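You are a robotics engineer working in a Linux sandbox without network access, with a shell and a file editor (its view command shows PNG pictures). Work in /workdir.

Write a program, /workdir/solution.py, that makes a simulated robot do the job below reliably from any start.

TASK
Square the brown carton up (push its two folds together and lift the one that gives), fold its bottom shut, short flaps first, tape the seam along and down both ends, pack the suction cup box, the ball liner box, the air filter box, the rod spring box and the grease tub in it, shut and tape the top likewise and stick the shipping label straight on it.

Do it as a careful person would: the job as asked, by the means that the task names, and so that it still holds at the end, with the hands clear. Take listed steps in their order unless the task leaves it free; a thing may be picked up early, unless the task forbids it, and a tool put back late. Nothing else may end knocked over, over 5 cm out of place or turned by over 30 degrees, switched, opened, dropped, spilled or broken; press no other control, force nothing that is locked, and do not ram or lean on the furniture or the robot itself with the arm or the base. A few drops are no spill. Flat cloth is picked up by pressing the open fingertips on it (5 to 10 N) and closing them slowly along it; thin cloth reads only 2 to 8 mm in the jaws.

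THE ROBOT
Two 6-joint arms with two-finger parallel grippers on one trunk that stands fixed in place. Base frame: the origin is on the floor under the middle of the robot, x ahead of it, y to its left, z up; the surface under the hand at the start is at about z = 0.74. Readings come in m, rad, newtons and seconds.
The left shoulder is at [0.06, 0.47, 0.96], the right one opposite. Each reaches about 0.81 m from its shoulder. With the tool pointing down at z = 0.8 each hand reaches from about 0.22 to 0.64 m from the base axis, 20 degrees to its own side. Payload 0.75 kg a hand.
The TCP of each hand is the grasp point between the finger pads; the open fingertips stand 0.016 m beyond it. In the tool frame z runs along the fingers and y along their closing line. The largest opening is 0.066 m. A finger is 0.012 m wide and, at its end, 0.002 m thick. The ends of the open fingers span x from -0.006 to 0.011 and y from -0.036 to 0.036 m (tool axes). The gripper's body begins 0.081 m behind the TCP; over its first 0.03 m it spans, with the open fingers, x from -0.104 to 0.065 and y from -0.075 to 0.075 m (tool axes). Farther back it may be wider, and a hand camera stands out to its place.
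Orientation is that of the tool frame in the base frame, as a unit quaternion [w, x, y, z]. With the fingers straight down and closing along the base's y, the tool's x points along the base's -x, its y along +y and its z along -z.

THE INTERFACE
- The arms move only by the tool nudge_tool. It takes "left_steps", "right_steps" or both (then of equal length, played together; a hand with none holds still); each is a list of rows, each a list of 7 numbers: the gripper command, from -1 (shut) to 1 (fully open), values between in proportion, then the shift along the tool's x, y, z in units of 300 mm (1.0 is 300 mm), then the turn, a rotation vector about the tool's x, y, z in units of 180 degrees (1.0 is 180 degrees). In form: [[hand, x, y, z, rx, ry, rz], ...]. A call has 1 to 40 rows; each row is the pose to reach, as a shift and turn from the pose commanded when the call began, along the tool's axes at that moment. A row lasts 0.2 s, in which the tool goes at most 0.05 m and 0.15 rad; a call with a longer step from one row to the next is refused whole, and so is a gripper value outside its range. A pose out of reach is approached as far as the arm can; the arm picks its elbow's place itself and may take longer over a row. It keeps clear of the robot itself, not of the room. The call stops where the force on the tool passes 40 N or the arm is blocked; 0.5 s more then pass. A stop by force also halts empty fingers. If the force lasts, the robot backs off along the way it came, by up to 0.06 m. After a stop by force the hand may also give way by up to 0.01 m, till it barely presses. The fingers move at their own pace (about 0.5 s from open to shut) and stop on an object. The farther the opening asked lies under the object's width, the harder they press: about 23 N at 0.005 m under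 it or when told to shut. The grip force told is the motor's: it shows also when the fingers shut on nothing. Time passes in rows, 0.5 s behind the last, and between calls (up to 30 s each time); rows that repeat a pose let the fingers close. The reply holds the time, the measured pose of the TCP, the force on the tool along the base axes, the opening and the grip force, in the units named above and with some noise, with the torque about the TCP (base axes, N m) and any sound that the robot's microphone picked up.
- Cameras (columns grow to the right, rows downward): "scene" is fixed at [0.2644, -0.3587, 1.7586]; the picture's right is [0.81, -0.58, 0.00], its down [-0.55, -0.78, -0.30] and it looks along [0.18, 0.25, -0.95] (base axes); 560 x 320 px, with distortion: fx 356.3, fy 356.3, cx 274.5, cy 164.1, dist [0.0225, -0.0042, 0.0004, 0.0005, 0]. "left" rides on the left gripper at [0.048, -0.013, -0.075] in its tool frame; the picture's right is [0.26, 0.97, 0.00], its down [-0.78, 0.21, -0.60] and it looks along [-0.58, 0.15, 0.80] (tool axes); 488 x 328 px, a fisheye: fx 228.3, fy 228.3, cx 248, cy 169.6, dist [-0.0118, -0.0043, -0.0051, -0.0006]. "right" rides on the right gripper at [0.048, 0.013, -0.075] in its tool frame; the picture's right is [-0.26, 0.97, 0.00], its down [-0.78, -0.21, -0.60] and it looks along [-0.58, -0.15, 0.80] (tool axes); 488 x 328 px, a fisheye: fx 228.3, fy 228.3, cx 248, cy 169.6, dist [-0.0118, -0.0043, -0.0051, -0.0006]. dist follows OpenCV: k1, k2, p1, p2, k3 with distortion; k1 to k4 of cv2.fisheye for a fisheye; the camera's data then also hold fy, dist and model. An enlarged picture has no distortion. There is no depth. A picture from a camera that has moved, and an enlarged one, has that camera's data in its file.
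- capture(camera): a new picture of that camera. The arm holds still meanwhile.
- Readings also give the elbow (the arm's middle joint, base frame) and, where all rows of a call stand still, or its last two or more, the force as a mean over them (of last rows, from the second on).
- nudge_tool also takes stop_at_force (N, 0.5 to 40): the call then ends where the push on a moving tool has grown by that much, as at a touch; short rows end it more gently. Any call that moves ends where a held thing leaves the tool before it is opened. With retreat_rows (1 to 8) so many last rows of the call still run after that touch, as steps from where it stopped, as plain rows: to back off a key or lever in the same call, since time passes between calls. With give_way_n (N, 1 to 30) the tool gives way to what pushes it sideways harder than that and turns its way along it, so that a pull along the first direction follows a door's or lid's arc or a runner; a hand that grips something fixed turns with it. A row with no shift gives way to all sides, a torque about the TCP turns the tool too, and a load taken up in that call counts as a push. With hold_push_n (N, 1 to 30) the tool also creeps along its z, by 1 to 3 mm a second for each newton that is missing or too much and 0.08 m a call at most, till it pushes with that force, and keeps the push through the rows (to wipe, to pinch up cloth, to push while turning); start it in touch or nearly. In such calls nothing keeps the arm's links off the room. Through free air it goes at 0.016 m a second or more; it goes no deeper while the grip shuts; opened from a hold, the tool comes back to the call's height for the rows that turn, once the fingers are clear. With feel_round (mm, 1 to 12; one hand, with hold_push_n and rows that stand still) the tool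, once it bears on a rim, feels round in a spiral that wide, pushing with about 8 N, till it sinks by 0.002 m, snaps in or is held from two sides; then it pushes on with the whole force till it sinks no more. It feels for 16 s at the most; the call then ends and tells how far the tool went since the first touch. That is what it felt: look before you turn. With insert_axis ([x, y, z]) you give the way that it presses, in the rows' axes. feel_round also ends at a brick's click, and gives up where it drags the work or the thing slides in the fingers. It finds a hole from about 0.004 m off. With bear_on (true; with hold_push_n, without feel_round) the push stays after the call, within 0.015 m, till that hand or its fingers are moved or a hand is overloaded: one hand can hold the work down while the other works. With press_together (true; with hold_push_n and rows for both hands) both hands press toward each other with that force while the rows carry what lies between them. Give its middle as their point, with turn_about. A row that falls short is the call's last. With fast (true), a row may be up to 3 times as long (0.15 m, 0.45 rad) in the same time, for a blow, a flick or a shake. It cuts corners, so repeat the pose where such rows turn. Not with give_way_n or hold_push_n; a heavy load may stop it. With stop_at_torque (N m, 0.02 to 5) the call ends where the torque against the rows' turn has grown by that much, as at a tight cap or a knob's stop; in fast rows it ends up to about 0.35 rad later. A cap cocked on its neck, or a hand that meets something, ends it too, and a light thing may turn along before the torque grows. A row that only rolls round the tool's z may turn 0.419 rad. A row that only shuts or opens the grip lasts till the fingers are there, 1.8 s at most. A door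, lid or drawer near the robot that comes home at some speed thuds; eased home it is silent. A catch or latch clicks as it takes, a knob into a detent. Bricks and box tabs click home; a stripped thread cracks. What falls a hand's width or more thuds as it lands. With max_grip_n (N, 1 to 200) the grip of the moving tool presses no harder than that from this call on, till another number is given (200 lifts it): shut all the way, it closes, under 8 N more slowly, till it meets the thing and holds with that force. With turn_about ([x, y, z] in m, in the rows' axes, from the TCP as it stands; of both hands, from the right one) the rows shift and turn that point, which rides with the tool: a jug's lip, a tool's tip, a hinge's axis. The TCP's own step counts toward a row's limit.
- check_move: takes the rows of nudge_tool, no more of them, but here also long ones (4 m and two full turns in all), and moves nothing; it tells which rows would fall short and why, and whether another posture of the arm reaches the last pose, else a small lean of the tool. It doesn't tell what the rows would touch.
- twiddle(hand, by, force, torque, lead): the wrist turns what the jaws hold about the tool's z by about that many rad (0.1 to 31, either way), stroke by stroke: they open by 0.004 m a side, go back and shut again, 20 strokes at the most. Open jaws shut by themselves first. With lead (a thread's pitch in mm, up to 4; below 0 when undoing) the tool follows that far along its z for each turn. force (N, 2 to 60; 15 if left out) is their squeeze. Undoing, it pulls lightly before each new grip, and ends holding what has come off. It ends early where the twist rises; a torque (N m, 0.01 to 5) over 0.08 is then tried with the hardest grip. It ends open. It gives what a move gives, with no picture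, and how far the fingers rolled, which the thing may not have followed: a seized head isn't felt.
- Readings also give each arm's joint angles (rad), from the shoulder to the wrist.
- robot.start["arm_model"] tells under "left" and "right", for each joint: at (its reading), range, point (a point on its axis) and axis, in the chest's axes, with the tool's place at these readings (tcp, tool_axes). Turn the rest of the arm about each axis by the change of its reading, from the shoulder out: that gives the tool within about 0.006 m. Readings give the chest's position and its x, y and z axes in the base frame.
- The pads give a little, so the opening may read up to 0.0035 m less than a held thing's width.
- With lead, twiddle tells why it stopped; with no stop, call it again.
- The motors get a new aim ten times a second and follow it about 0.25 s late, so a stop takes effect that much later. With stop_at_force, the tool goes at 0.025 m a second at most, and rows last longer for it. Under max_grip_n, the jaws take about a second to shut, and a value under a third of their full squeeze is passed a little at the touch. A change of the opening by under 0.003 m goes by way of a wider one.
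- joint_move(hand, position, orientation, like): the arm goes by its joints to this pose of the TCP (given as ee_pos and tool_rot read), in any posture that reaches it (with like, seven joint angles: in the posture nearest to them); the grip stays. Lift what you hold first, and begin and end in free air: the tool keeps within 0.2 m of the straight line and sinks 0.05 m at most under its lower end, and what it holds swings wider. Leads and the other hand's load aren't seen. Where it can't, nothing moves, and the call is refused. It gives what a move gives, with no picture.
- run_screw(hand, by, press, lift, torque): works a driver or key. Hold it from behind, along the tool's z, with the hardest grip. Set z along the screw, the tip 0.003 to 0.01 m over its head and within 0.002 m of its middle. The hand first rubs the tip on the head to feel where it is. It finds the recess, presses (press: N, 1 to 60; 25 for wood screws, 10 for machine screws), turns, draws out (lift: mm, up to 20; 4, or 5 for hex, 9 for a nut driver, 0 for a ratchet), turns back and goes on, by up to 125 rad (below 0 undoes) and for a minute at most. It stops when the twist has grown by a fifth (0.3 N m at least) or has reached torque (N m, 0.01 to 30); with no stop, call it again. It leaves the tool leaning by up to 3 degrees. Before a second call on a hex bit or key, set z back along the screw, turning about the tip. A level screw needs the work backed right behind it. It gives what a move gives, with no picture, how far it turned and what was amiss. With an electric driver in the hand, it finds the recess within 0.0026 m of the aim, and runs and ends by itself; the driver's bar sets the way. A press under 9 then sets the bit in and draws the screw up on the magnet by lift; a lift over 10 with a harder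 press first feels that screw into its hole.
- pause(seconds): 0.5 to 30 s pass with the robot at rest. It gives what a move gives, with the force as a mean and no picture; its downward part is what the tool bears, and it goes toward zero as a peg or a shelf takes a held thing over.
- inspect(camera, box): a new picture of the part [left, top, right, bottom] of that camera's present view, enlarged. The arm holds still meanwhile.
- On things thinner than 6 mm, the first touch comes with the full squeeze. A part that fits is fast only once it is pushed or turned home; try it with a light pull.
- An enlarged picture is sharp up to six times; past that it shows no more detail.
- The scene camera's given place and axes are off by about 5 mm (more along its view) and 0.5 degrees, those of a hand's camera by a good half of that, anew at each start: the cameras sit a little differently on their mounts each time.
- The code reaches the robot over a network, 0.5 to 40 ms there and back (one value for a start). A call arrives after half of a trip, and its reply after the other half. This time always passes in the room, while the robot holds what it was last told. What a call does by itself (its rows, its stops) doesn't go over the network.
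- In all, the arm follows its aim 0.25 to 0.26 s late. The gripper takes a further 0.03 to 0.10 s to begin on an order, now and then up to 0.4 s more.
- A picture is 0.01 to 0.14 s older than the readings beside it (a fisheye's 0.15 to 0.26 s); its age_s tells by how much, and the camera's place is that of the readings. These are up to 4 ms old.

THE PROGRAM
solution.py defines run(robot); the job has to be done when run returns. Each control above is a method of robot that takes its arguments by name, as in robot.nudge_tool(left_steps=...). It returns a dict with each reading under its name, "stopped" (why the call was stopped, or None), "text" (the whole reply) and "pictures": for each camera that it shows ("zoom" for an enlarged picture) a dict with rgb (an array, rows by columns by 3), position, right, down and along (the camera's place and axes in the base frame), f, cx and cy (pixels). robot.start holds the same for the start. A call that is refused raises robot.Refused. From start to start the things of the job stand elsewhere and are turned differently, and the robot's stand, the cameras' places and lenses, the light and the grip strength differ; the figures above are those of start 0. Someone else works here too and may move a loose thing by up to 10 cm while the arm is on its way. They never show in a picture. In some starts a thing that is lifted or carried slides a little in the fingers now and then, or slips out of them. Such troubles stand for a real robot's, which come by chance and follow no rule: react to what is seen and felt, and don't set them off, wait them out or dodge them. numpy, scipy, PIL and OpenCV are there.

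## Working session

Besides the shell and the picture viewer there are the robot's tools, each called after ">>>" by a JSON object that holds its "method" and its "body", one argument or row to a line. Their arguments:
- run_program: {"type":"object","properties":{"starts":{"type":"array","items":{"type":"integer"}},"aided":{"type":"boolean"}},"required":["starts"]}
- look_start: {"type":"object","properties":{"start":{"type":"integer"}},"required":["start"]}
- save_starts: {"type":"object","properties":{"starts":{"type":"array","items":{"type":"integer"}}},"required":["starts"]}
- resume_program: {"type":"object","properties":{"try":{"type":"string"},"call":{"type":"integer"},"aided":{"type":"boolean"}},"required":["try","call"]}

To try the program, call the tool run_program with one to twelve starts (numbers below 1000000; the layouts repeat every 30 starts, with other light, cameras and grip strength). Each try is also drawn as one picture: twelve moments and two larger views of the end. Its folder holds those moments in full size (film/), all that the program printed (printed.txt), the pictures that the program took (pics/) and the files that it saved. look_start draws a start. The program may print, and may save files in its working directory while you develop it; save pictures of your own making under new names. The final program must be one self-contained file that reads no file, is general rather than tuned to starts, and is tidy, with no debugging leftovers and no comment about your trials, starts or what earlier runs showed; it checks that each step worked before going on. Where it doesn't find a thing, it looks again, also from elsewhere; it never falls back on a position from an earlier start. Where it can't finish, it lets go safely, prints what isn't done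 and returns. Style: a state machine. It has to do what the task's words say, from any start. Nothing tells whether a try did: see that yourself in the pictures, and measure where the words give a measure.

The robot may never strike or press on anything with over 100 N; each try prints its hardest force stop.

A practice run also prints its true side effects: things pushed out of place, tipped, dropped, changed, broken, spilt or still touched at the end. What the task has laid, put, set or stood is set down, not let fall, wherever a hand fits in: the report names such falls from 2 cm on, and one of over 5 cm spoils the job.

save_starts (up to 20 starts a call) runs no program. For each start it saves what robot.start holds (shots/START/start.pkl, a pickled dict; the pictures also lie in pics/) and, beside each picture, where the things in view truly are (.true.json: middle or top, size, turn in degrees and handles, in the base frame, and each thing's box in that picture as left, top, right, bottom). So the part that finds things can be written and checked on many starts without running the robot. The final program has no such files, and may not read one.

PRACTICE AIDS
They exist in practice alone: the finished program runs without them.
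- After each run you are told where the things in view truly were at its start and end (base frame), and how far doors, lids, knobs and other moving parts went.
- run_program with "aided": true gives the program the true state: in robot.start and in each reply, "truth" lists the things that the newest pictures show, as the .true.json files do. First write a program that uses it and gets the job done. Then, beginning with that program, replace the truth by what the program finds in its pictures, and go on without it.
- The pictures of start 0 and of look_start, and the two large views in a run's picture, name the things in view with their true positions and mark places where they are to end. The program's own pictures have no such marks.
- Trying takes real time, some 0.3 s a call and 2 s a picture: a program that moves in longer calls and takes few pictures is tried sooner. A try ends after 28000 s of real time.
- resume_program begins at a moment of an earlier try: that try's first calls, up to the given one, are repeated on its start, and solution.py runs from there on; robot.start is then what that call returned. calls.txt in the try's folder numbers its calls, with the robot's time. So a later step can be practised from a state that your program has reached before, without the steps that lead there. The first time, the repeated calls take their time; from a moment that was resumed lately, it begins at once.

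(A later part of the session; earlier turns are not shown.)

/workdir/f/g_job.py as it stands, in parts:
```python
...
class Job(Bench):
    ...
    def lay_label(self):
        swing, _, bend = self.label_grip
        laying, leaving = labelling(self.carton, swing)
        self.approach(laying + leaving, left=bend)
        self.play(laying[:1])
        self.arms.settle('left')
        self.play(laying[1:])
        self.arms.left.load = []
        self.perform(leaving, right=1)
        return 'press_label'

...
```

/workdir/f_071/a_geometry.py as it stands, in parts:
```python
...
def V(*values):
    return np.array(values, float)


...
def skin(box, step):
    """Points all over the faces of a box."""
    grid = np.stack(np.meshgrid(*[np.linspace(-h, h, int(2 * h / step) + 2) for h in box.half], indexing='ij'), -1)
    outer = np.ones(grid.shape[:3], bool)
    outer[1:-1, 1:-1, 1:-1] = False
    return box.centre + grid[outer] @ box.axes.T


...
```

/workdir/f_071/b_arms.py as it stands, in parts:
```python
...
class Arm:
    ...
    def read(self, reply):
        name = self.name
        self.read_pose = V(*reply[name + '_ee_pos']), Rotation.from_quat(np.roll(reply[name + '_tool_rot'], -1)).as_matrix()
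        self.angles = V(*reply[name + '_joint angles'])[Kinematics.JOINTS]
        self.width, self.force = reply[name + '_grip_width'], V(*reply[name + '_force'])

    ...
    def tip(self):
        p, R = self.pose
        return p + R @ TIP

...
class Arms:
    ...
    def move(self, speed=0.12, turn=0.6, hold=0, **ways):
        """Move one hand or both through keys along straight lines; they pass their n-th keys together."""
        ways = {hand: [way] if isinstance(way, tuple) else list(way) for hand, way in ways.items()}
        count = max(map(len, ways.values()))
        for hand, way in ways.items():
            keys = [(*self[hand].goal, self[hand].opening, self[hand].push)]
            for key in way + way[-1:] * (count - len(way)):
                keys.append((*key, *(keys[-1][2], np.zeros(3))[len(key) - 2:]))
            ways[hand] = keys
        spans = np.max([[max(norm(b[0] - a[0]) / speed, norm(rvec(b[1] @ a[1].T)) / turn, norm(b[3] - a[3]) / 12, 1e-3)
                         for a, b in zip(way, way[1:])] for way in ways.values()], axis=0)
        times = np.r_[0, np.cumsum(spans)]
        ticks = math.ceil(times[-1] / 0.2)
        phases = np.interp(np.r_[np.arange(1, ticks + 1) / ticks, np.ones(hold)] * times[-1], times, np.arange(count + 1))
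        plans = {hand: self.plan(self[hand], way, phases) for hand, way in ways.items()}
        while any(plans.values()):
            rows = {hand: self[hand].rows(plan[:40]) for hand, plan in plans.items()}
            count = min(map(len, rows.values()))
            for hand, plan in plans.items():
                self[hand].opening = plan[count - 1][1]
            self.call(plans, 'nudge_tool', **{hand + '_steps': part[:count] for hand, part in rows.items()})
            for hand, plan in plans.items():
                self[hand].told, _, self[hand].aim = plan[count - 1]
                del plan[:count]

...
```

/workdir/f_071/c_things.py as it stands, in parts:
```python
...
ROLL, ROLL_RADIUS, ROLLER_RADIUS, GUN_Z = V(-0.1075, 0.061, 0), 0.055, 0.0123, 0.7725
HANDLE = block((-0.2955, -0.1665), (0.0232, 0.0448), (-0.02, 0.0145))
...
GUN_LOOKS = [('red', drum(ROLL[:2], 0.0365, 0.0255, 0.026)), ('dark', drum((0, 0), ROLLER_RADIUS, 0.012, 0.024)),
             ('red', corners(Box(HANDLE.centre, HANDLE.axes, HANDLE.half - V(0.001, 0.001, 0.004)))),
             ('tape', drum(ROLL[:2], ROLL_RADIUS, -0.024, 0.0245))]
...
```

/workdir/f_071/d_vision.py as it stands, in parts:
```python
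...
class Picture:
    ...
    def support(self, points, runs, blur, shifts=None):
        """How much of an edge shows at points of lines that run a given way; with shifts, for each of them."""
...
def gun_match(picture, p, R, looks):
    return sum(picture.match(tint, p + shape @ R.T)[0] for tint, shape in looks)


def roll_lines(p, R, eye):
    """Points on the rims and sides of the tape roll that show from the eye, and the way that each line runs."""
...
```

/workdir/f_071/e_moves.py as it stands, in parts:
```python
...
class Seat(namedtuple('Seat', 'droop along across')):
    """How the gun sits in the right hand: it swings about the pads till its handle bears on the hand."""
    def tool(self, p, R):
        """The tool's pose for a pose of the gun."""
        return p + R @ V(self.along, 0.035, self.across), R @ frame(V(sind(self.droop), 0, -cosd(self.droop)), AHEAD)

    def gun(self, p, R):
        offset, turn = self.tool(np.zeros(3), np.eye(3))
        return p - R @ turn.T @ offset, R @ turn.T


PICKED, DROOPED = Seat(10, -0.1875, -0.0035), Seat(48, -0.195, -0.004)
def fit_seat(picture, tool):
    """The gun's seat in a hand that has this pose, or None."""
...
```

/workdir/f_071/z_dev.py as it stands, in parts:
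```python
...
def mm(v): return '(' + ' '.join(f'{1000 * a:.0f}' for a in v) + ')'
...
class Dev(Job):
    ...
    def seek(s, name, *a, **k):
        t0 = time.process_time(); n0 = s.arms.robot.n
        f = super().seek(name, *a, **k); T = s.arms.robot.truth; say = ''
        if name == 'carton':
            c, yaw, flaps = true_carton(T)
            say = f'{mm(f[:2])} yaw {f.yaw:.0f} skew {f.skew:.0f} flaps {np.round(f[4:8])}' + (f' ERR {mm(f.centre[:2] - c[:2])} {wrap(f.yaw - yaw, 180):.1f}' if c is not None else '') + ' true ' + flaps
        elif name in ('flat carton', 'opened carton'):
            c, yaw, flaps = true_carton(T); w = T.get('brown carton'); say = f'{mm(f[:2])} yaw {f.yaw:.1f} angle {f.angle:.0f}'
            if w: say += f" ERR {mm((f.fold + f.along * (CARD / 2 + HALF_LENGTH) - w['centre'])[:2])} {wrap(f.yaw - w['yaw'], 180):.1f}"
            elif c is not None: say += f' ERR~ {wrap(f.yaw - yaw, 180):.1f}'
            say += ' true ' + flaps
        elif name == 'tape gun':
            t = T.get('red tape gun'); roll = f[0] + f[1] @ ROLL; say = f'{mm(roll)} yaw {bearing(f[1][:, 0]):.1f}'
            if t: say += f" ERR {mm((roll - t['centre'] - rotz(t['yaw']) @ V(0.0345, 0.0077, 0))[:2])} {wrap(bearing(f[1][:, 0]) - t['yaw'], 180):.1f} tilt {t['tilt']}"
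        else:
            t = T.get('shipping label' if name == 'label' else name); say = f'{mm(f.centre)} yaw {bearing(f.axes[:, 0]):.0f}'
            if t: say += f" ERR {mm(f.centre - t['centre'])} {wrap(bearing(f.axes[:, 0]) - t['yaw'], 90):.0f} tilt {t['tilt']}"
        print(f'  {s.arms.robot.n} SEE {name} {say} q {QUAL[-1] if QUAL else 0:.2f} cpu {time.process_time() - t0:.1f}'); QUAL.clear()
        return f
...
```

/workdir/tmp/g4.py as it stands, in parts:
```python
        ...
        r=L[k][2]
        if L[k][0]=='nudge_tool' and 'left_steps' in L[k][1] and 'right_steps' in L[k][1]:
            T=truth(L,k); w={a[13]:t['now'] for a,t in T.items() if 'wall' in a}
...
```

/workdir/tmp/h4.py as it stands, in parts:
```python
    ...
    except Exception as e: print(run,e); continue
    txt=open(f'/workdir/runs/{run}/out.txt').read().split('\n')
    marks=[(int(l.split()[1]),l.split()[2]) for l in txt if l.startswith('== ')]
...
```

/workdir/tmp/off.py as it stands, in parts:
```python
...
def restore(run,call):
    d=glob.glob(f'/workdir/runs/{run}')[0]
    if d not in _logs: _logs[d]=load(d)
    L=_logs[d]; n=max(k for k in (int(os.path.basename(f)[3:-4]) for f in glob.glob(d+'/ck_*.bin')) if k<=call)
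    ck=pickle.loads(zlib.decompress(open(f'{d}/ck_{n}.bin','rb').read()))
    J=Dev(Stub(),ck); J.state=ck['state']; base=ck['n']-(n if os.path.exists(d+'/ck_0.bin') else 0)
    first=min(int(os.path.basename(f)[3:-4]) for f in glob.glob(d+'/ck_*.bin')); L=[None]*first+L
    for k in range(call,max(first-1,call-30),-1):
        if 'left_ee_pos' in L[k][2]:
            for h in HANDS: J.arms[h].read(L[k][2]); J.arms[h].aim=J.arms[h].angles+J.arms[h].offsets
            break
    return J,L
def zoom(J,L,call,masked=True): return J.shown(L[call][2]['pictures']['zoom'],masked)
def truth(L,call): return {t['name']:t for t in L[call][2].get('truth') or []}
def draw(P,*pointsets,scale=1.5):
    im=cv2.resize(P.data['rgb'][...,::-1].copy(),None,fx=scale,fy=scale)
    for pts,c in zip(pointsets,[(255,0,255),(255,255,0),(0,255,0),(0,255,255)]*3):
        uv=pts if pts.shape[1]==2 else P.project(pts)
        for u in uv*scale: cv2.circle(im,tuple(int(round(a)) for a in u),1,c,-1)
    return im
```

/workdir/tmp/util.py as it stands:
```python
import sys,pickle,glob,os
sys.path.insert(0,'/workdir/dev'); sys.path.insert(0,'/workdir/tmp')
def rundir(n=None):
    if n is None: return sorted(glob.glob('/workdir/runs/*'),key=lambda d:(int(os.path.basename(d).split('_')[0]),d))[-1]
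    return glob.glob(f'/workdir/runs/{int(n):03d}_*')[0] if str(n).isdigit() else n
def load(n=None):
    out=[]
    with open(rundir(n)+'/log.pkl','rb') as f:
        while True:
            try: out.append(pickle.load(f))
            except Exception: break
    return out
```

```bash
cd /workdir; cat tmp/st.sh; for n in 3 12 4 14 5 8 2 6 11 16 19 23; do echo "--- $n"; grep -v '^  ' runs/071_start$n/out.txt | grep -v '^==' | cut -c1-150; grep -h 'ROLL\|WAY' runs/071_start$n/out.txt | sed 's/ROLL//; s/WAY/W/' | tr -d '\n' | tr -s ' '; echo; done
```

```text
#!/bin/bash
# st.sh RUN : the states and troubles of each start of a run
for d in /workdir/runs/$1_*; do echo "# $(basename $d): $(grep -E '^== ' $d/out.txt | awk '{printf "%s:%s ", $2, $3}' | sed 's/survey.*touch_table//; s/make_room/room/g; s/slide_flat/sl/g; s/fold_//g') $(grep -E '^== ' $d/out.txt | tail -1 | cut -d' ' -f4-)"; grep -vE '^(==|  |TRUE)' $d/out.txt | cut -c1-${2:-170} | uniq | head -${3:-12}; done
--- 3
The carton is packed, taped and labelled.
TRUE (array([ 0.44 , -0.138,  0.748]), 148.0, 'bt89 bw92 rt90 lt90')
 W (0, 55) W (0, 55) rrr rrrr rrrrrr rrrs W (0, 55) W (0, 55) rsrrr rr rrrrrrr srrsrs W (0, 55) rrr rrrrrrrr srrsrrs
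--- 12
The carton is packed, taped and labelled.
TRUE (array([ 0.433, -0.14 ,  0.748]), 145.0, 'bt90 bw92 rt90 rw88')
 W (0, 55) W (0, 55) rrr rrr rrrrrrr rrrs W (0, 55) W (0, 55) rsrrrr rrr rrrrrrr rrsrs
--- 4
tape: the tape did not run off the roll
hold_flaps: stopped in row 7 (left hand): the force on the tool passed its limit at 40 N (the readings are from after the stop); the commanded pose is
lay_label: the work is out of the right hand's reach
lay_label: the work is out of the right hand's reach
lay_label: the work is out of the right hand's reach
Not done: the job stopped at "lay_label" on the carton's top.
TRUE (array([ 0.463, -0.141,  0.748]), 156.0, 'bt90 bw92 rt90 lt90')
 W (0, 55) W (0, 55) rrr rrr rrrrrrrr rrrs W (0, 55) W (0, 55) W (0, 55) W (0, 55) W (0, 55) rsrrr rrr rrrrrrrr rrrsrs
--- 14
make_room: stopped in row 4 (left hand): the held thing left the tool; the commanded pose is now the measured one
letting go: the left hand cannot reach [0.456 0.049 0.943]
fold_short: a short flap did not stay folded
fold_short: a short flap did not stay folded
The carton is packed, taped and labelled.
TRUE (array([ 0.356, -0.069,  0.748]), 135.0, 'rt90 bt90 lt90')
 W (0, 55) W (0, 55) r rrr rrrrrrrr rrrs W (0, 55) rrr rs W (0, 55) W (0, 55) rsr srr rrrrrrrr srrsrs W (0, 55) r rrrr srrrrs
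--- 5
tape: the seam is out of reach
letting go: left hand out of reach, approached as far as the arm can: row 1 (row 1: the arm can't take that pose from this posture; short by 0.0 m and
hold_flaps: left hand out of reach, approached as far as the arm can: row 4 (row 4: the arm would meet the other arm; short by 0.005 m and 0.0 rad)
letting go: the left hand cannot reach [ 0.285 -0.075  1.06 ]
hold_flaps: left hand out of reach, approached as far as the arm can: row 4 (row 4: the arm would meet the other arm; short by 0.006 m and 0.0 rad)
letting go: the left hand cannot reach [ 0.287 -0.076  1.061]
hold_flaps: the flaps do not lie shut
Not done: the job stopped at "hold_flaps" on the carton's bottom.
TRUE (array([0.356, 0.044, 0.916]), 91.0, 'lw88 lb86 lt0 fb-44 bb52')
 W (0, 55) W (0, 55) W None
--- 8
tape: the tape did not run off the roll
tape: the tape did not run off the roll
take_gun: the work is out of the right hand's reach
take_gun: the work is out of the right hand's reach
take_gun: the work is out of the right hand's reach
Not done: the job stopped at "take_gun" on the carton's bottom.
TRUE (array([ 0.315, -0.109,  0.916]), 163.0, 'fb90 rb90 rw88 ft0 lb90')
 W (0, 55) W (0, 55) rrr r s rrs W (0, 55) rr r s W None W (0, 55) rrr s W (0, 55) r s W (0, 55)
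--- 2
spread: the work is out of the left hand's reach
letting go: the right hand cannot reach [ 0.542 -0.299  1.034]
spread: the work is out of the left hand's reach
spread: the work is out of the left hand's reach
Not done: the job stopped at "spread" on the carton's top.
TRUE (array([ 0.424, -0.158,  0.748]), 125.0, 'bt0 rt0 bw92 rw88')
 W (0, 55) W (0, 55) rrr rr rrrrrrrr rrrs
--- 6
turn_over: the carton is not between the hands
spread: the work is out of the left hand's reach
spread: the work is out of the left hand's reach
spread: the work is out of the left hand's reach
Not done: the job stopped at "spread" on the carton's top.
TRUE (array([ 0.409, -0.156,  0.823]), 123.0, 'bb90 bw92 fb90 lt-0')
 W (0, 55) W (0, 55) rrr rr rrrrrr rrrs W (0, 55) rr r rrrrr srrrrrs
--- 11
tape: the tape did not run off the roll
tape: stopped in row 32 (right hand): the arm was blocked (upper arm on something outside); the commanded pose is now the measured one
hold_flaps: the work is out of the left hand's reach
hold_flaps: the work is out of the left hand's reach
hold_flaps: the work is out of the left hand's reach
Not done: the job stopped at "hold_flaps" on the carton's bottom.
TRUE (array([ 0.322, -0.111,  0.914]), 96.0, 'rw89 rb88 fb53 rt0 bb53')
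 W (0, 55) W (0, 55) r s W (0, 55) rr s W None W (0, 55) 
--- 16
survey: the grease tub is not to be seen
survey: the grease tub is not to be seen
survey: the grease tub is not to be seen
Not done: the job stopped at "survey" on the carton's bottom.
TRUE (array([ 0.451, -0.116,  0.823]), 56.0, 'bt0 bw178 bb0')

--- 19
turn_over: stopped in row 3 (left hand): the force on the tool passed its limit at 40 N (the readings are from after the stop); the commanded pose is 
turn_over: stopped in row 4 (left hand): the force on the tool passed its limit at 42 N (the readings are from after the stop); the commanded pose is 
spread: a long flap did not stay out
letting go: the left hand cannot reach [ 0.477 -0.001  1.077]
spread: a long flap did not stay out
letting go: the left hand cannot reach [0.483 0.019 1.077]
spread: a long flap did not stay out
letting go: the left hand cannot reach [0.481 0.017 1.077]
Not done: the job stopped at "spread" on the carton's top.
TRUE (array([ 0.367, -0.185,  0.823]), 127.0, 'bb90 bw92 fb90 lb90')
 W (0, 55) W (0, 55) rrr rr rrrrrr rrrs W (0, 55) rr rs 
--- 23
take_gun: the tape gun has been moved
spread: stopped in row 13 (right hand): the force on the tool passed its limit at 44 N (the readings are from after the stop); the commanded pose is n
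spread: a long flap did not stay out
letting go: the left hand cannot reach [ 0.476 -0.004  1.077]
spread: the work is out of the left hand's reach
Not done: the job stopped at "spread" on the carton's top.
TRUE (array([ 0.382, -0.249,  0.823]), 130.0, 'bb90 bw92 rw88 fb90 lb90 bt8')
 W (0, 55) W (0, 55) rrr r rrrrr srrrs W (0, 55) rr rrrrr s
```

```bash
cd /workdir; bash tmp/st.sh 071 10 0 | cut -c1-420; cat > tmp/h6.py <<'E'
from off import *
import sys
ims=[]
for run in sys.argv[1:]:
    J,L=restore(run,10**6) if 0 else (None,load(f'/workdir/runs/{run}'))
    ks=[k for k in range(len(L)) if L[k][0]=='inspect']
    txt=open(f'/workdir/runs/{run}/out.txt').read().split('\n')
    marks=[(int(l.split()[1]),l.split()[2]) for l in txt if l.startswith('== ')]
    want=[n for n,s in marks if s=='turn_over'][:1]+[n for n,s in marks if s=='press_label'][:1]
    for n in want:
        k=min(k for k in ks if k>n); im=L[k][2]['pictures']['zoom']['rgb'][...,::-1].copy(); cv2.putText(im,f'{run[4:]} {k}',(5,20),0,0.7,(255,255,255),2); ims.append(cv2.resize(im,(448,256)))
while len(ims)%4: ims.append(ims[0]*0)
cv2.imwrite('a.png',np.vstack([np.hstack(ims[i:i+4]) for i in range(0,len(ims),4)]))
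E
cd tmp; python3 h6.py 071_start3 071_start12 071_start14 071_start4 071_start2 071_start6 071_start19 071_start23
```

```text
# 071_start11: 0: 76:room 81:sl 88:room 93:sl 93:square_up 116:stand_up 128:short 141:left 168:right 181:hold_flaps 187:take_gun 199:tape 254:left 263:hold_flaps 269:take_gun 281:tape 317:left 322:hold_flaps 326:left 331:hold_flaps 335:left 339:hold_flaps 343:end  t=652 cpu=52
# 071_start12: 0: 91:room 145:sl 152:room 159:sl 159:square_up 181:stand_up 193:short 205:left 232:right 245:hold_flaps 251:take_gun 268:tape 301:turn_over 316:spread 330:pack 367:pack 386:pack 404:pack 423:pack 457:gather 468:short 482:left 508:right 521:hold_flaps 527:take_gun 542:tape 574:take_label 586:lay_label 604:press_label 623:end  t=1054 cpu=63
# 071_start14: 0: 98:room 131:room 171:sl 178:room 184:sl 191:room 197:sl 197:square_up 220:stand_up 233:short 247:short 258:short 268:left 295:right 308:hold_flaps 314:take_gun 328:tape 374:turn_over 389:spread 403:pack 461:pack 499:pack 535:pack 575:pack 615:gather 626:short 640:left 666:right 679:hold_flaps 685:take_gun 699:tape 746:take_label 759:lay_label 773:press_label 794:end  t=1366 cpu=98
# 071_start16: 0:survey 6:survey 11:survey 16:end  t=11 cpu=1
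# 071_start19: 0: 82:room 86:sl 93:room 98:sl 105:room 110:sl 110:square_up 132:stand_up 145:short 158:left 184:right 197:hold_flaps 203:take_gun 217:tape 265:turn_over 280:turn_over 292:turn_over 305:spread 321:spread 333:spread 345:end  t=617 cpu=41
# 071_start2: 0: 89:room 108:sl 115:room 120:sl 120:square_up 142:stand_up 155:short 168:left 194:right 207:hold_flaps 213:take_gun 227:tape 259:turn_over 274:spread 282:spread 283:spread 284:end  t=477 cpu=32
# 071_start23: 0: 71:room 92:sl 99:room 104:sl 111:room 116:sl 116:square_up 139:stand_up 152:short 167:left 194:right 207:hold_flaps 213:take_gun 221:take_gun 235:tape 281:turn_over 295:spread 310:spread 322:spread 323:end  t=580 cpu=36
# 071_start3: 0: 84:room 153:sl 160:room 165:sl 165:square_up 186:stand_up 198:short 211:left 237:right 250:hold_flaps 256:take_gun 270:tape 304:turn_over 319:spread 334:pack 370:pack 405:pack 445:pack 483:pack 502:gather 513:short 527:left 553:right 566:hold_flaps 572:take_gun 586:tape 636:take_label 648:lay_label 663:press_label 682:end  t=1176 cpu=74
# 071_start4: 0: 96:room 150:sl 157:room 162:sl 169:room 174:sl 174:square_up 195:stand_up 207:short 221:left 247:right 260:hold_flaps 266:take_gun 278:tape 311:turn_over 325:spread 339:pack 377:pack 415:pack 450:pack 488:pack 507:gather 518:short 532:left 558:right 571:hold_flaps 577:take_gun 589:tape 643:left 647:hold_flaps 657:left 661:hold_flaps 666:take_gun 680:tape 712:take_label 724:lay_label 732:lay_label 736
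# 071_start5: 0: 70:room 107:sl 107:square_up 128:stand_up 141:short 154:left 189:right 202:hold_flaps 208:take_gun 221:tape 259:left 263:hold_flaps 273:left 277:hold_flaps 287:left 291:hold_flaps 303:end  t=510 cpu=37
# 071_start6: 0: 87:room 108:sl 115:room 120:sl 120:square_up 145:stand_up 157:short 170:left 196:right 209:hold_flaps 215:take_gun 229:tape 277:turn_over 292:turn_over 306:spread 314:spread 315:spread 316:end  t=554 cpu=36
# 071_start8: 0: 68:room 72:sl 79:room 84:sl 84:square_up 105:stand_up 118:short 131:left 166:right 179:hold_flaps 185:take_gun 197:tape 255:left 261:hold_flaps 267:take_gun 279:tape 334:left 338:hold_flaps 343:take_gun 345:take_gun 348:take_gun 354:end  t=711 cpu=40
```

View /workdir/tmp/a.png

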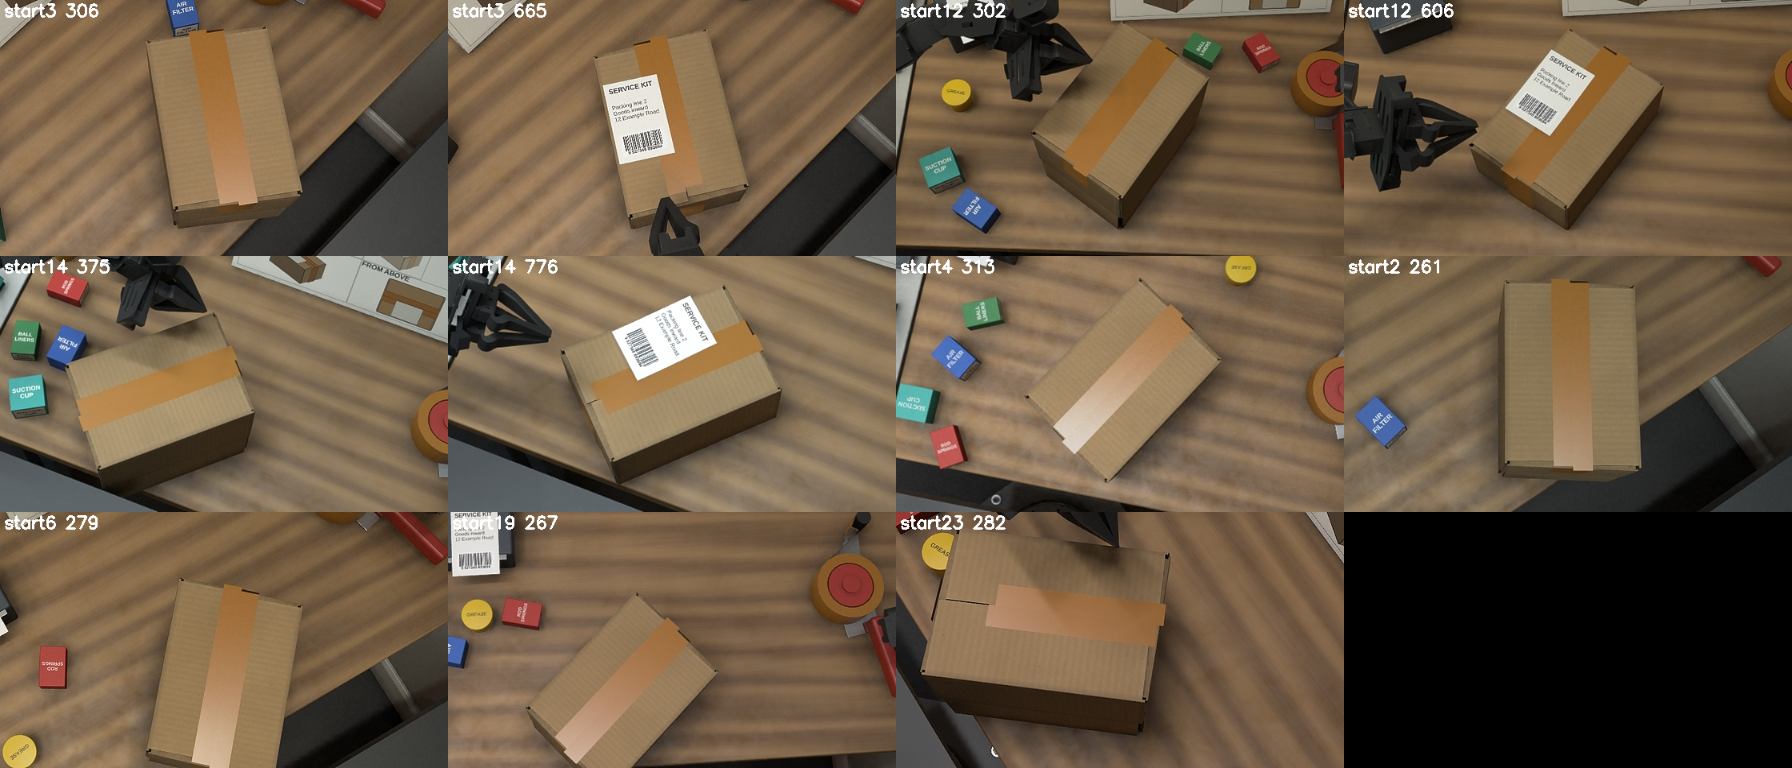

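```bash
cd /workdir; cat tmp/seg.sh; bash tmp/seg.sh 071_start5 202 246 170; echo; bash tmp/seg.sh 071_start8 179 250 170
```

```text
#!/bin/bash
# seg.sh RUN_START FROM TO [width]: log lines between two calls, without swings
awk -v a=$2 -v b=$3 '{n=($1=="==")?$2:$1; if(n ~ /^[0-9]+$/) cur=n+0; if(cur>=a && cur<=b && !($2=="s" && $0 !~ /C\(/)) print}' /workdir/runs/$1/out.txt | sed -E 's/^  //; s/ cpu[ =][0-9.]*//; s/rip rip/rip2/g; s/rip2 rip2/rip4/g; s/ TEAL\([^)]*\)[-0-9\/]*//; s/ true .* q / q /; s/ lag\(-?[0-3] -?[0-3] -?[0-3]\)//g; s/ F\(-?[0-7] -?[0-7] -?[0-7]\)//g; s/-0/0/g; s/ m / /; s/ >> ?$//; s/ \{.name.*//' | cut -c1-${4:-200}
202 L (250 -42 1011) w12 
== 202 hold_flaps t=300
203 SEE carton (411 -140) yaw 146 skew -2 flaps [90. 90. 90. 90.] ERR (-1 0) 0.3 q 0.64
206 L (351 -100 943) F(-4 10 -1) w66 
207 L (353 -105 926) lag(0 -5 24) F(-2 2 17) w66 >> bb90
WAY (0, 55)
208 R (380 -239 1023) w66 >> C(410 -143 916)146 ft3
== 208 take_gun t=311
209 SEE tape gun (522 -470 772) yaw 9.1 q 0.00
212 R (452 -506 798) w55 
213 HAND tape gun (-8 -4)
214 R (450 -508 797) w55 
215 R (446 -508 754) w55 
216 R (446 -511 753) w55 
217 R (446 -510 752) w22 
219 R (561 -493 905) lag(-5 -4 -7) F(-9 0 -5) w22 >> GUN(598 -465 890)19/43
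220 R (564 -493 1007) lag(-2 -4 -7) w22 >> GUN(604 -465 999)16/34
== 221 tape t=328
223 R (429 -313 1057) lag(1 -3 -7) w22 >> GUN(452 -322 1064)-41/94
224 R (429 -313 1057) lag(1 -2 -8) w22 
SEAT Seat(droop=64.625, along=0.16899999999999998, across=0.0035000000000000005)
226 SEE carton (409 -144) yaw 146 skew -1 flaps [90. 90. 90. 90.] ERR (-2 -1) 0.3 q 0.62
WAY (0, 55)
227 R (533 -227 1121) lag(0 1 -10) F(-8 -4 -9) w22 >> GUN(553 -250 1099)-73/79
228 R (535 -228 1131) F(-8 -4 -10) w22 >> GUN(555 -251 1108)-71/80
229 R (565 -250 1023) F(-9 -3 -6) w22 >> GUN(580 -272 991)-114/78
230 R (535 -222 1021) lag(-3 9 -1) F(13 0 -3) w22 >> GUN(551 -243 989)-107/78
231 R (520 -211 1076) lag(-4 10 1) F(9 0 -4) w22 >> GUN(540 -234 1048)-84/79
ROLL 
232 R (505 -209 1078) lag(4 -3 -8) F(8 5 0) w22 >> GUN(525 -232 1055)-72/79
233 R (458 -184 1097) lag(22 -23 11) F(12 -2 6) w23 >> C(408 -142 916)145 GUN(483 -207 1081)-57/82
ROLL 
234 L (379 24 982) w66 >> C(385 -55 916)124 GUN(458 -184 1067)-64/81 bb53 fb53
237 L (440 -102 952) lag(2 1 8) w0 >> bb68
238 L (444 -105 929) lag(6 -2 29) F(1 -1 12) w0 >> bb90
240 R (274 -47 1065) lag(30 -15 4) F(6 -14 -3) w22 >> C(349 -10 922)110 CUP(377 162 760)177/0 GUN(295 -66 1062)-48/89 bt-5 fb28
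ROLL 
241 R (169 26 986) lag(11 -2 11) w23 >> C(370 22 922)93 CUP(377 168 760)-180/0 GUN(183 8 1005)-44/95 LINE(291 166 755)77/0 bt-1 fb-64
242 R (204 2 980) lag(9 -1 5) F(-1 9 -2) w22 >> GUN(216 -15 995)-48/92 fb-73
243 R (205 7 948) lag(10 4 25) F(2 0 15) w25 >> GUN(215 -9 970)-49/88 fb-86
244 R (192 7 1097) lag(1 2 -4) F(0 0 -8) w22 >> C(372 24 922)91 CUP(378 170 760)178/0 GUN(205 -20 1097)-58/82 fb-45
245 R (384 -124 1199) F(-4 -6 -11) w22 >> GUN(399 -154 1182)-76/73
ROLL 

179 L (242 -29 1012) w12 
== 179 hold_flaps t=264
180 SEE carton (395 -147) yaw 143 skew -6 flaps [90. 90. 90. 90.] ERR (3 0) 5.2 q 0.37
183 L (337 -106 946) lag(-1 -1 4) F(-4 9 -1) w65 
184 L (340 -109 926) lag(1 -3 23) F(-3 2 15) w66 >> bb90
WAY (0, 55)
185 R (358 -244 1024) w66 >> C(390 -149 916)138 bt0
== 185 take_gun t=274
186 SEE tape gun (556 -406 772) yaw 24.0 q 0.00
188 R (499 -461 799) w55 
189 HAND tape gun (18 8)
190 R (498 -459 797) w55 
191 R (508 -456 755) w55 
192 R (506 -456 752) w55 
193 R (505 -455 751) lag(-4 0 -3) w22 
195 R (616 -404 905) lag(-4 1 -7) F(-10 0 -6) w22 >> GUN(635 -364 888)37/41
196 R (615 -403 1010) lag(-3 2 -15) w22 >> GUN(637 -363 999)33/32
== 197 tape t=290
199 R (378 -212 1057) lag(3 1 -7) w22 >> GUN(411 -245 1050)-18/93
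200 R (378 -212 1057) lag(2 2 -8) w22 
202 R (377 -292 1060) lag(2 1 -5) w22 >> GUN(410 -324 1053)-17/94
203 R (377 -292 1060) lag(2 1 -5) w22 
SEAT Seat(droop=48.25, along=0.192, across=0.019500000000000003)
205 SEE carton (383 -154) yaw 138 skew -5 flaps [90. 90. 90. 90.] ERR (-7 -4) 0.1 q 0.43
WAY (0, 55)
206 R (505 -224 1146) lag(-3 5 -10) F(-7 -2 -9) w22 >> GUN(507 -251 1105)-31/92
207 R (510 -230 1153) w22 >> GUN(513 -257 1113)-27/93
208 R (543 -261 1051) lag(4 -5 5) w22 >> GUN(539 -282 1007)79/94
209 R (517 -234 1049) F(10 0 -4) w23 >> GUN(519 -259 1006)-9/94
210 R (503 -223 1099) F(4 -4 -8) w23 rip2 rip >> GUN(507 -250 1058)-26/93
ROLL rrr
211 R (487 -214 1103) lag(8 -11 -7) F(9 2 -2) w23 >> GUN(492 -245 1064)-36/93
212 R (426 -155 1119) lag(6 -6 9) w27 rip >> C(387 -147 916)138 GUN(438 -193 1085)-45/83
ROLL r
213 L (383 18 983) w65 
217 L (416 -115 948) lag(0 1 4) w0 
218 L (420 -121 927) lag(4 -4 28) F(0 0 13) w0 
220 R (248 10 1079) lag(8 -3 2) F(0 -8 -3) w25 snap >> GUN(266 -39 1062)-46/82
221 R (166 87 977) lag(8 0 -1) w23 rip >> GUN(186 34 975)-44/91
222 R (185 61 974) lag(-5 2 -4) F(-6 14 -6) w24 rip >> C(392 -152 916)140 GUN(204 6 969)-44/93
223 R (188 60 927) w24 >> GUN(205 3 919)-47/96
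224 R (194 59 1109) lag(4 1 -6) F(0 1 -8) w24 snap >> GUN(203 9 1080)-49/92
225 R (370 -106 1218) w23 >> GUN(370 -140 1172)-39/92
ROLL rrs
226 SEE carton (389 -161) yaw 140 skew -4 flaps [90. 90. 90. 90.] ERR (-3 -9) 0.4 q 0.42
WAY (0, 55)
227 R (522 -235 1159) lag(5 -3 3) w23 >> GUN(518 -264 1110)-20/93
228 R (520 -232 1151) lag(3 0 -5) w23 >> GUN(516 -261 1102)-23/92
229 R (545 -263 1047) lag(-3 -4 1) w22 >> GUN(538 -287 995)95/93
230 R (518 -232 1044) lag(-8 8 -2) F(12 0 -4) w24 >> C(390 -151 916)139 GUN(519 -263 994)-24/91
231 R (499 -214 1095) lag(-12 14 -5) F(4 -4 -8) w24 rip2 >> C(385 -146 916)138 GUN(504 -248 1047)-38/89
ROLL rr
232 R (488 -217 1095) lag(1 -9 -14) F(8 2 -2) w22 >> GUN(492 -251 1047)-33/92
233 R (437 -175 1095) lag(11 -20 -14) F(10 -1 -1) w23 >> C(356 -116 916)134 GUN(444 -215 1049)-38/91
ROLL 
235 R (246 -3 1075) lag(4 -5 -2) w26 rip >> C(309 -50 916)126 GUN(267 -62 1058)-48/74
ROLL r
236 R (164 70 983) lag(6 -3 4) F(2 -10 1) w23 snap >> GUN(185 11 996)-47/79
237 R (207 36 981) lag(16 -8 2) F(-2 9 -2) w23 >> GUN(226 -24 994)-49/79
238 R (209 37 940) lag(19 -7 15) F(0 -2 10) w28 >> GUN(224 -22 968)-52/73
239 R (191 45 1107) lag(0 0 -8) w21 >> GUN(205 -17 1077)-50/82
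240 R (372 -112 1216) lag(-2 -2 -5) w21 >> GUN(369 -160 1163)-60/83
241 L (414 -118 997) w0 
242 R (326 -197 1345) F(2 -2 -8) w21 >> GUN(331 -229 1285)-7/100
244 R (456 -423 1332) lag(0 -1 -5) F(-4 0 -12) w21 >> GUN(496 -375 1356)25/22
245 R (604 -416 967) lag(-2 -4 2) F(-10 -1 -6) w21 >> GUN(647 -367 951)30/37
246 R (511 -455 759) lag(1 0 6) w21 >> GUN(564 -412 779)23/8
247 R (511 -456 759) lag(1 -1 6) w50 >> GUN(564 -422 769)24/0
248 R (512 -458 876) w50 
tape: the tape did not run off the roll
249 L (417 -117 1004) lag(0 -1 5) F(8 -8 1) w12 
250 L (418 -84 1084) F(-8 8 -4) w12 
```

```bash
cd /workdir; cat > tmp/h7.py <<'E'
from off import *
import sys,re
ims=[]
for run in sorted(glob.glob('/workdir/runs/071_*')):
    run=os.path.basename(run)
    txt=open(f'/workdir/runs/{run}/out.txt').read().split('\n')
    marks=[(int(l.split()[1]),l.split()[2]) for l in txt if l.startswith('== ')]
    for n in [n for n,s in marks if s=='tape']:
        J,L=restore(run,n)
        ks=[k for k in range(n+1,n+9) if L[k][0]=='inspect' and L[k-1][0]=='nudge_tool' and 'right_steps' in L[k-1][1]]
        for k in ks:
            J,_=restore(run,k); P=zoom(J,L,k,False); tool=J.arms.right.pose; seat=fit_seat(P,tool); T=truth(L,k).get('red tape gun')
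            # truth: the centre in the tool frame
            c=(V(*T['centre'])-tool[0])@tool[1] if T else None
            def score(x):
                p,R=Seat(*x).gun(*tool); return round(P.support(*roll_lines(p,R,P.eye),1.5).mean(),2),round(gun_match(P,p,R,GUN_LOOKS[2:]),2)
            s=seat or DROOPED; p,R=s.gun(np.zeros(3),np.eye(3)); pc=p+R@(ROLL-V(0.0345,0.0077,0))
            print(run[4:],k,seat and (seat.droop,round(seat.along*1000),round(seat.across*1000)),score(s),'true c',c is not None and mm(c),'est',mm(pc),'tip',mm(tool[0]),'w',round(J.arms.right.width*1000,1))
            if run[9:] in ('5','8','11','23','6'):
                p,R=s.gun(*tool); im=draw(P,roll_lines(p,R,P.eye)[0],p+skin(HANDLE,0.02)@R.T,J.arms.right.tip[None],scale=0.8); cv2.putText(im,f'{run[4:]} {k}',(5,20),0,0.7,(255,255,255),2); ims.append(im)
while len(ims)%4: ims.append(ims[0]*0)
cv2.imwrite('a.png',np.vstack([np.hstack(ims[i:i+4]) for i in range(0,len(ims),4)]))
E
cd tmp; python3 h7.py
```

```text
start11 203 (53.75, -207, -17) (np.float32(0.22), np.float32(0.52)) true c (59 -17 38) est (51 -18 42) tip (413 -307 1066) w 21.7
start11 285 None (np.float32(0.16), np.float32(0.19)) true c (57 -17 37) est (38 -18 37) tip (413 -306 1062) w 21.7
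start11 288 (45.75, -219, -21) (np.float32(0.41), np.float32(0.78)) true c (57 -20 37) est (69 -18 40) tip (412 -306 993) w 21.7
start12 273 (52.75, -195, -6) (np.float32(0.67), np.float32(1.17)) true c (36 -19 36) est (36 -18 39) tip (411 -306 993) w 21.7
start12 546 (52.625, -195, -6) (np.float32(0.72), np.float32(1.09)) true c (36 -19 37) est (36 -18 39) tip (413 -225 1062) w 21.7
start14 332 (52.25, -200, -6) (np.float32(0.75), np.float32(0.81)) true c (40 -17 37) est (40 -18 42) tip (413 -308 1063) w 21.7
start14 703 (56.125, -206, 0) (np.float32(0.69), np.float32(0.91)) true c (35 -17 50) est (35 -18 53) tip (413 -229 1062) w 21.7
start19 222 (53.875, -194, -9) (np.float32(0.68), np.float32(0.83)) true c (34 -17 34) est (38 -18 36) tip (331 -308 994) w 21.8
start2 231 (54.25, -193, -10) (np.float32(0.58), np.float32(0.97)) true c (37 -17 29) est (38 -18 36) tip (362 -220 1063) w 21.9
start23 239 (52.75, -204, 2) (np.float32(0.68), np.float32(1.11)) true c (39 -21 47) est (36 -18 51) tip (360 -219 1063) w 21.6
start3 274 (53.375, -198, -10) (np.float32(0.58), np.float32(0.91)) true c (37 -19 40) est (42 -18 39) tip (411 -309 991) w 21.7
start3 592 (53.375, -198, -10) (np.float32(0.61), np.float32(0.9)) true c (39 -19 41) est (41 -18 39) tip (332 -226 1062) w 21.7
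start4 283 (53.375, -202, -4) (np.float32(0.76), np.float32(0.83)) true c (37 -17 50) est (38 -18 46) tip (413 -307 991) w 21.6
start4 593 (53.75, -186, -9) (np.float32(0.68), np.float32(0.92)) true c (28 -17 32) est (33 -18 30) tip (412 -226 1061) w 21.8
start4 684 (55.5, -202, -4) (np.float32(0.77), np.float32(0.86)) true c (36 -17 52) est (37 -18 47) tip (413 -228 1065) w 21.6
start5 225 (64.625, -169, 4) (np.float32(0.56), np.float32(0.48)) true c (6 -14 37) est (8 -18 26) tip (414 -309 1062) w 21.6
start6 233 (53.25, -197, -5) (np.float32(0.6), np.float32(0.8)) true c (37 -18 34) est (36 -18 41) tip (412 -308 991) w 21.7
start8 201 None (np.float32(0.09), np.float32(0.2)) true c (45 -9 35) est (38 -18 37) tip (363 -216 1062) w 21.8
start8 204 (48.25, -192, -20) (np.float32(0.58), np.float32(0.94)) true c (44 -9 35) est (48 -18 24) tip (362 -296 1065) w 21.8
start8 283 (51.0, -187, -13) (np.float32(0.26), np.float32(0.56)) true c (39 -9 32) est (39 -18 27) tip (361 -218 1063) w 21.8
```

View /workdir/tmp/a.png

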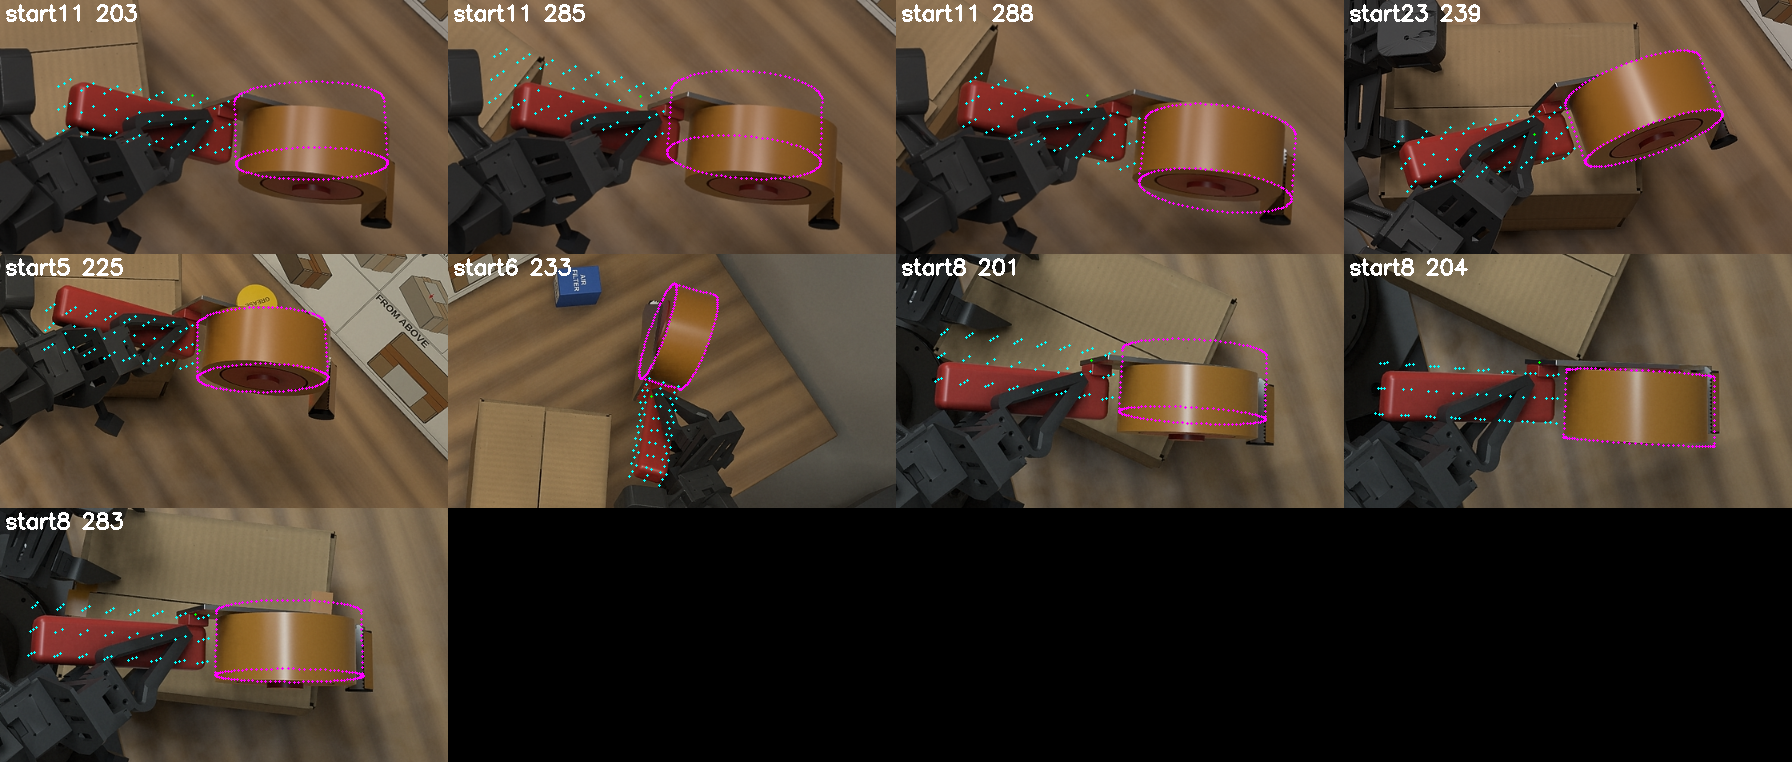

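```bash
cd /workdir; grep -h LEARN runs/071_start{5,8,11,3,12,6,23,14}/out.txt | awk 'NR%3!=1' | cut -c1-150; grep -n -A62 '^def find_fingers' f/d_vision.py
```

```text
  LEARN 0.44 cam [-0.18  0.25  0.17] (-2 -0 -4) [-0.   0.  -0.1  0.5  1.3  1.2] [0. 0. 0. 0. 0. 0.]
  LEARN 0.34 cam [-0.18  0.3   0.06] (-1 0 -5) [-0.1  0.2 -0.1  0.7  1.3  0.9] [-0.  -0.   0.1 -0.1  3.3 -0.1]
  LEARN 0.17 cam [ 0.33 -0.5  -0.29] (0 -1 -9) [-1.2 -0.5  0.2  5.3 -0.8 -3. ] [0. 0. 0. 0. 0. 0.]
  LEARN 0.25 cam [ 0.34 -0.33 -0.35] (1 -1 -13) [-1.  -0.3  0.2  5.2 -0.8 -1.7] [ 0.   0.1 -0.1 -0.  -1.7  0. ]
  LEARN 0.35 cam [ 0.03 -0.27 -0.59] (4 2 -5) [-0.1  0.1  0.8  1.5 -0.5  4.5] [0. 0. 0. 0. 0. 0.]
  LEARN 0.27 cam [ 0.12 -0.59 -0.17] (1 -3 1) [-0.1 -0.3  0.8  2.1 -0.7  4.1] [ 0.   0.2 -0.1  0.1 -2.5  0. ]
  LEARN 0.26 cam [ 0.23 -0.28 -0.14] (-5 4 -5) [ 1.   0.   0.1 -2.2 -0.  -1.5] [-0.6 -0.2  0.4  1.1  0.4 -0.8]
  LEARN 0.27 cam [ 0.24 -0.17  0.04] (-5 4 -6) [ 1.   0.3  0.1 -2.6  0.1 -0.5] [-0.4 -0.1  0.4  1.1  0.4 -0.5]
  LEARN 0.31 cam [-0.37 -0.23  0.58] (-5 -4 5) [-0.6 -0.3  0.   1.1  1.8  2.2] [ 0.3  0.1  0.2 -0.  -1.1 -1.9]
  LEARN 0.38 cam [-0.36 -0.11  0.58] (-3 -4 5) [-0.7  0.  -0.1  1.2  1.7  2.1] [ 0.3 -0.   0.3  0.1 -0.8 -1.7]
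  LEARN 0.32 cam [0.38 0.44 0.3 ] (-2 9 4) [-1.1 -0.4  0.3  1.8  0.3 -3.8] [ 0.8  0.3 -0.1 -0.7 -1.6 -2.4]
  LEARN 0.31 cam [0.35 0.48 0.28] (-2 9 2) [-1.   0.   0.1  1.8  0.3 -3.9] [ 0.8  0.3 -0.1 -0.8 -1.6 -2.4]
  LEARN 0.21 cam [ 0.47 -0.21  0.02] (1 4 3) [ 0.7  0.2 -0.2 -3.3  1.4  0.9] [0. 0. 0. 0. 0. 0.]
  LEARN 0.18 cam [ 0.51 -0.12 -0.02] (2 4 2) [ 0.8  0.4 -0.2 -3.3  1.4  0.9] [ 0.   0.1  0.1 -0.   0.4 -0. ]
  LEARN 0.32 cam [-0.42 -0.15  0.21] (-7 -3 13) [-0.1 -0.1 -0.2 -0.6  1.9 -0.9] [ 2.7 -0.3  0.7 -5.8 -1.9 -3.4]
  LEARN 0.43 cam [-0.3   0.13  0.57] (2 -8 12) [-0.2  0.1 -0.2 -0.6  1.9 -1.1] [ 2.8  0.5 -0.2 -6.2 -1.5 -3.1]
386:def find_fingers(picture, p, R, width, reach):
387-    """Where the two fingertips show in a picture: (place in the tool frame, pixel) for each that is plainly seen."""
388-    outlines = [picture.outline(finger_shape(p, R, width, side), loose=4) for side in (1, -1)]
389-    scale = norm(outlines[0][1][0])
390-
391-    def best(parts, shifts):
392-        scores = sum(picture.contrast('dark', points + shifts[:, None], normals)[0].mean(1) for points, normals in parts)
393-        return shifts[scores.argmax()], scores.max()
394-
395-    common, _ = best(outlines, grid(reach, 0.001) * scale)
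396-    found = []
397-    for side, outline in zip((1, -1), outlines):
398-        shift, _ = best([outline], common + grid(0.005, 0.0005) * scale)
399-        shift, score = best([outline], shift + grid(0.0005, 0.000125) * scale)
400-        tip = V(0.002, side * width / 2, 0.012)
401-        if score > 0.35:
402-            found.append((tip, picture.project(p + R @ tip) + shift))
403-    return found
404-
405-
406-def solve_errors(arms, sights, touches):
407-    """The scene camera's turn and shift and both arms' joint offsets, from fingertips seen and the table touched."""
408-    def pose(x, hand, angles):
409-        return arms[hand].kin.pose(angles + x[6:].reshape(2, 6)[HANDS.index(hand)])
410-
411-    def misfit(x):
412-        out = [x / np.r_[[0.007] * 3, 0.005, 0.005, 0.009, np.tile([0.012, 0.012, 0.012, 0.035, 0.035, 0.035], 2)] * 0.7]
413-        for hand, angles, picture, fingers in sights:
414-            p, R = pose(x, hand, angles)
415-            picture.place(rmat(x[:3]), x[3:6])
416-            out += [(picture.project(p + R @ tip) - uv) * norm(p - picture.eye) / picture.focal[0] / 0.0008 for tip, uv in fingers]
417-        for hand, angles in touches:
418-            p, R = pose(x, hand, angles)
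419-            out.append([(hand_points(p, R, 0)[:, 2].min() + 0.0005 - TABLE) / 0.0006])
420-        return np.concatenate(out)
421-
422-    result = least_squares(misfit, np.zeros(18), loss='soft_l1', x_scale=0.01, max_nfev=40)
423-    return result.x, float(np.median(np.abs(misfit(result.x)[18:]))) * 0.0008
```

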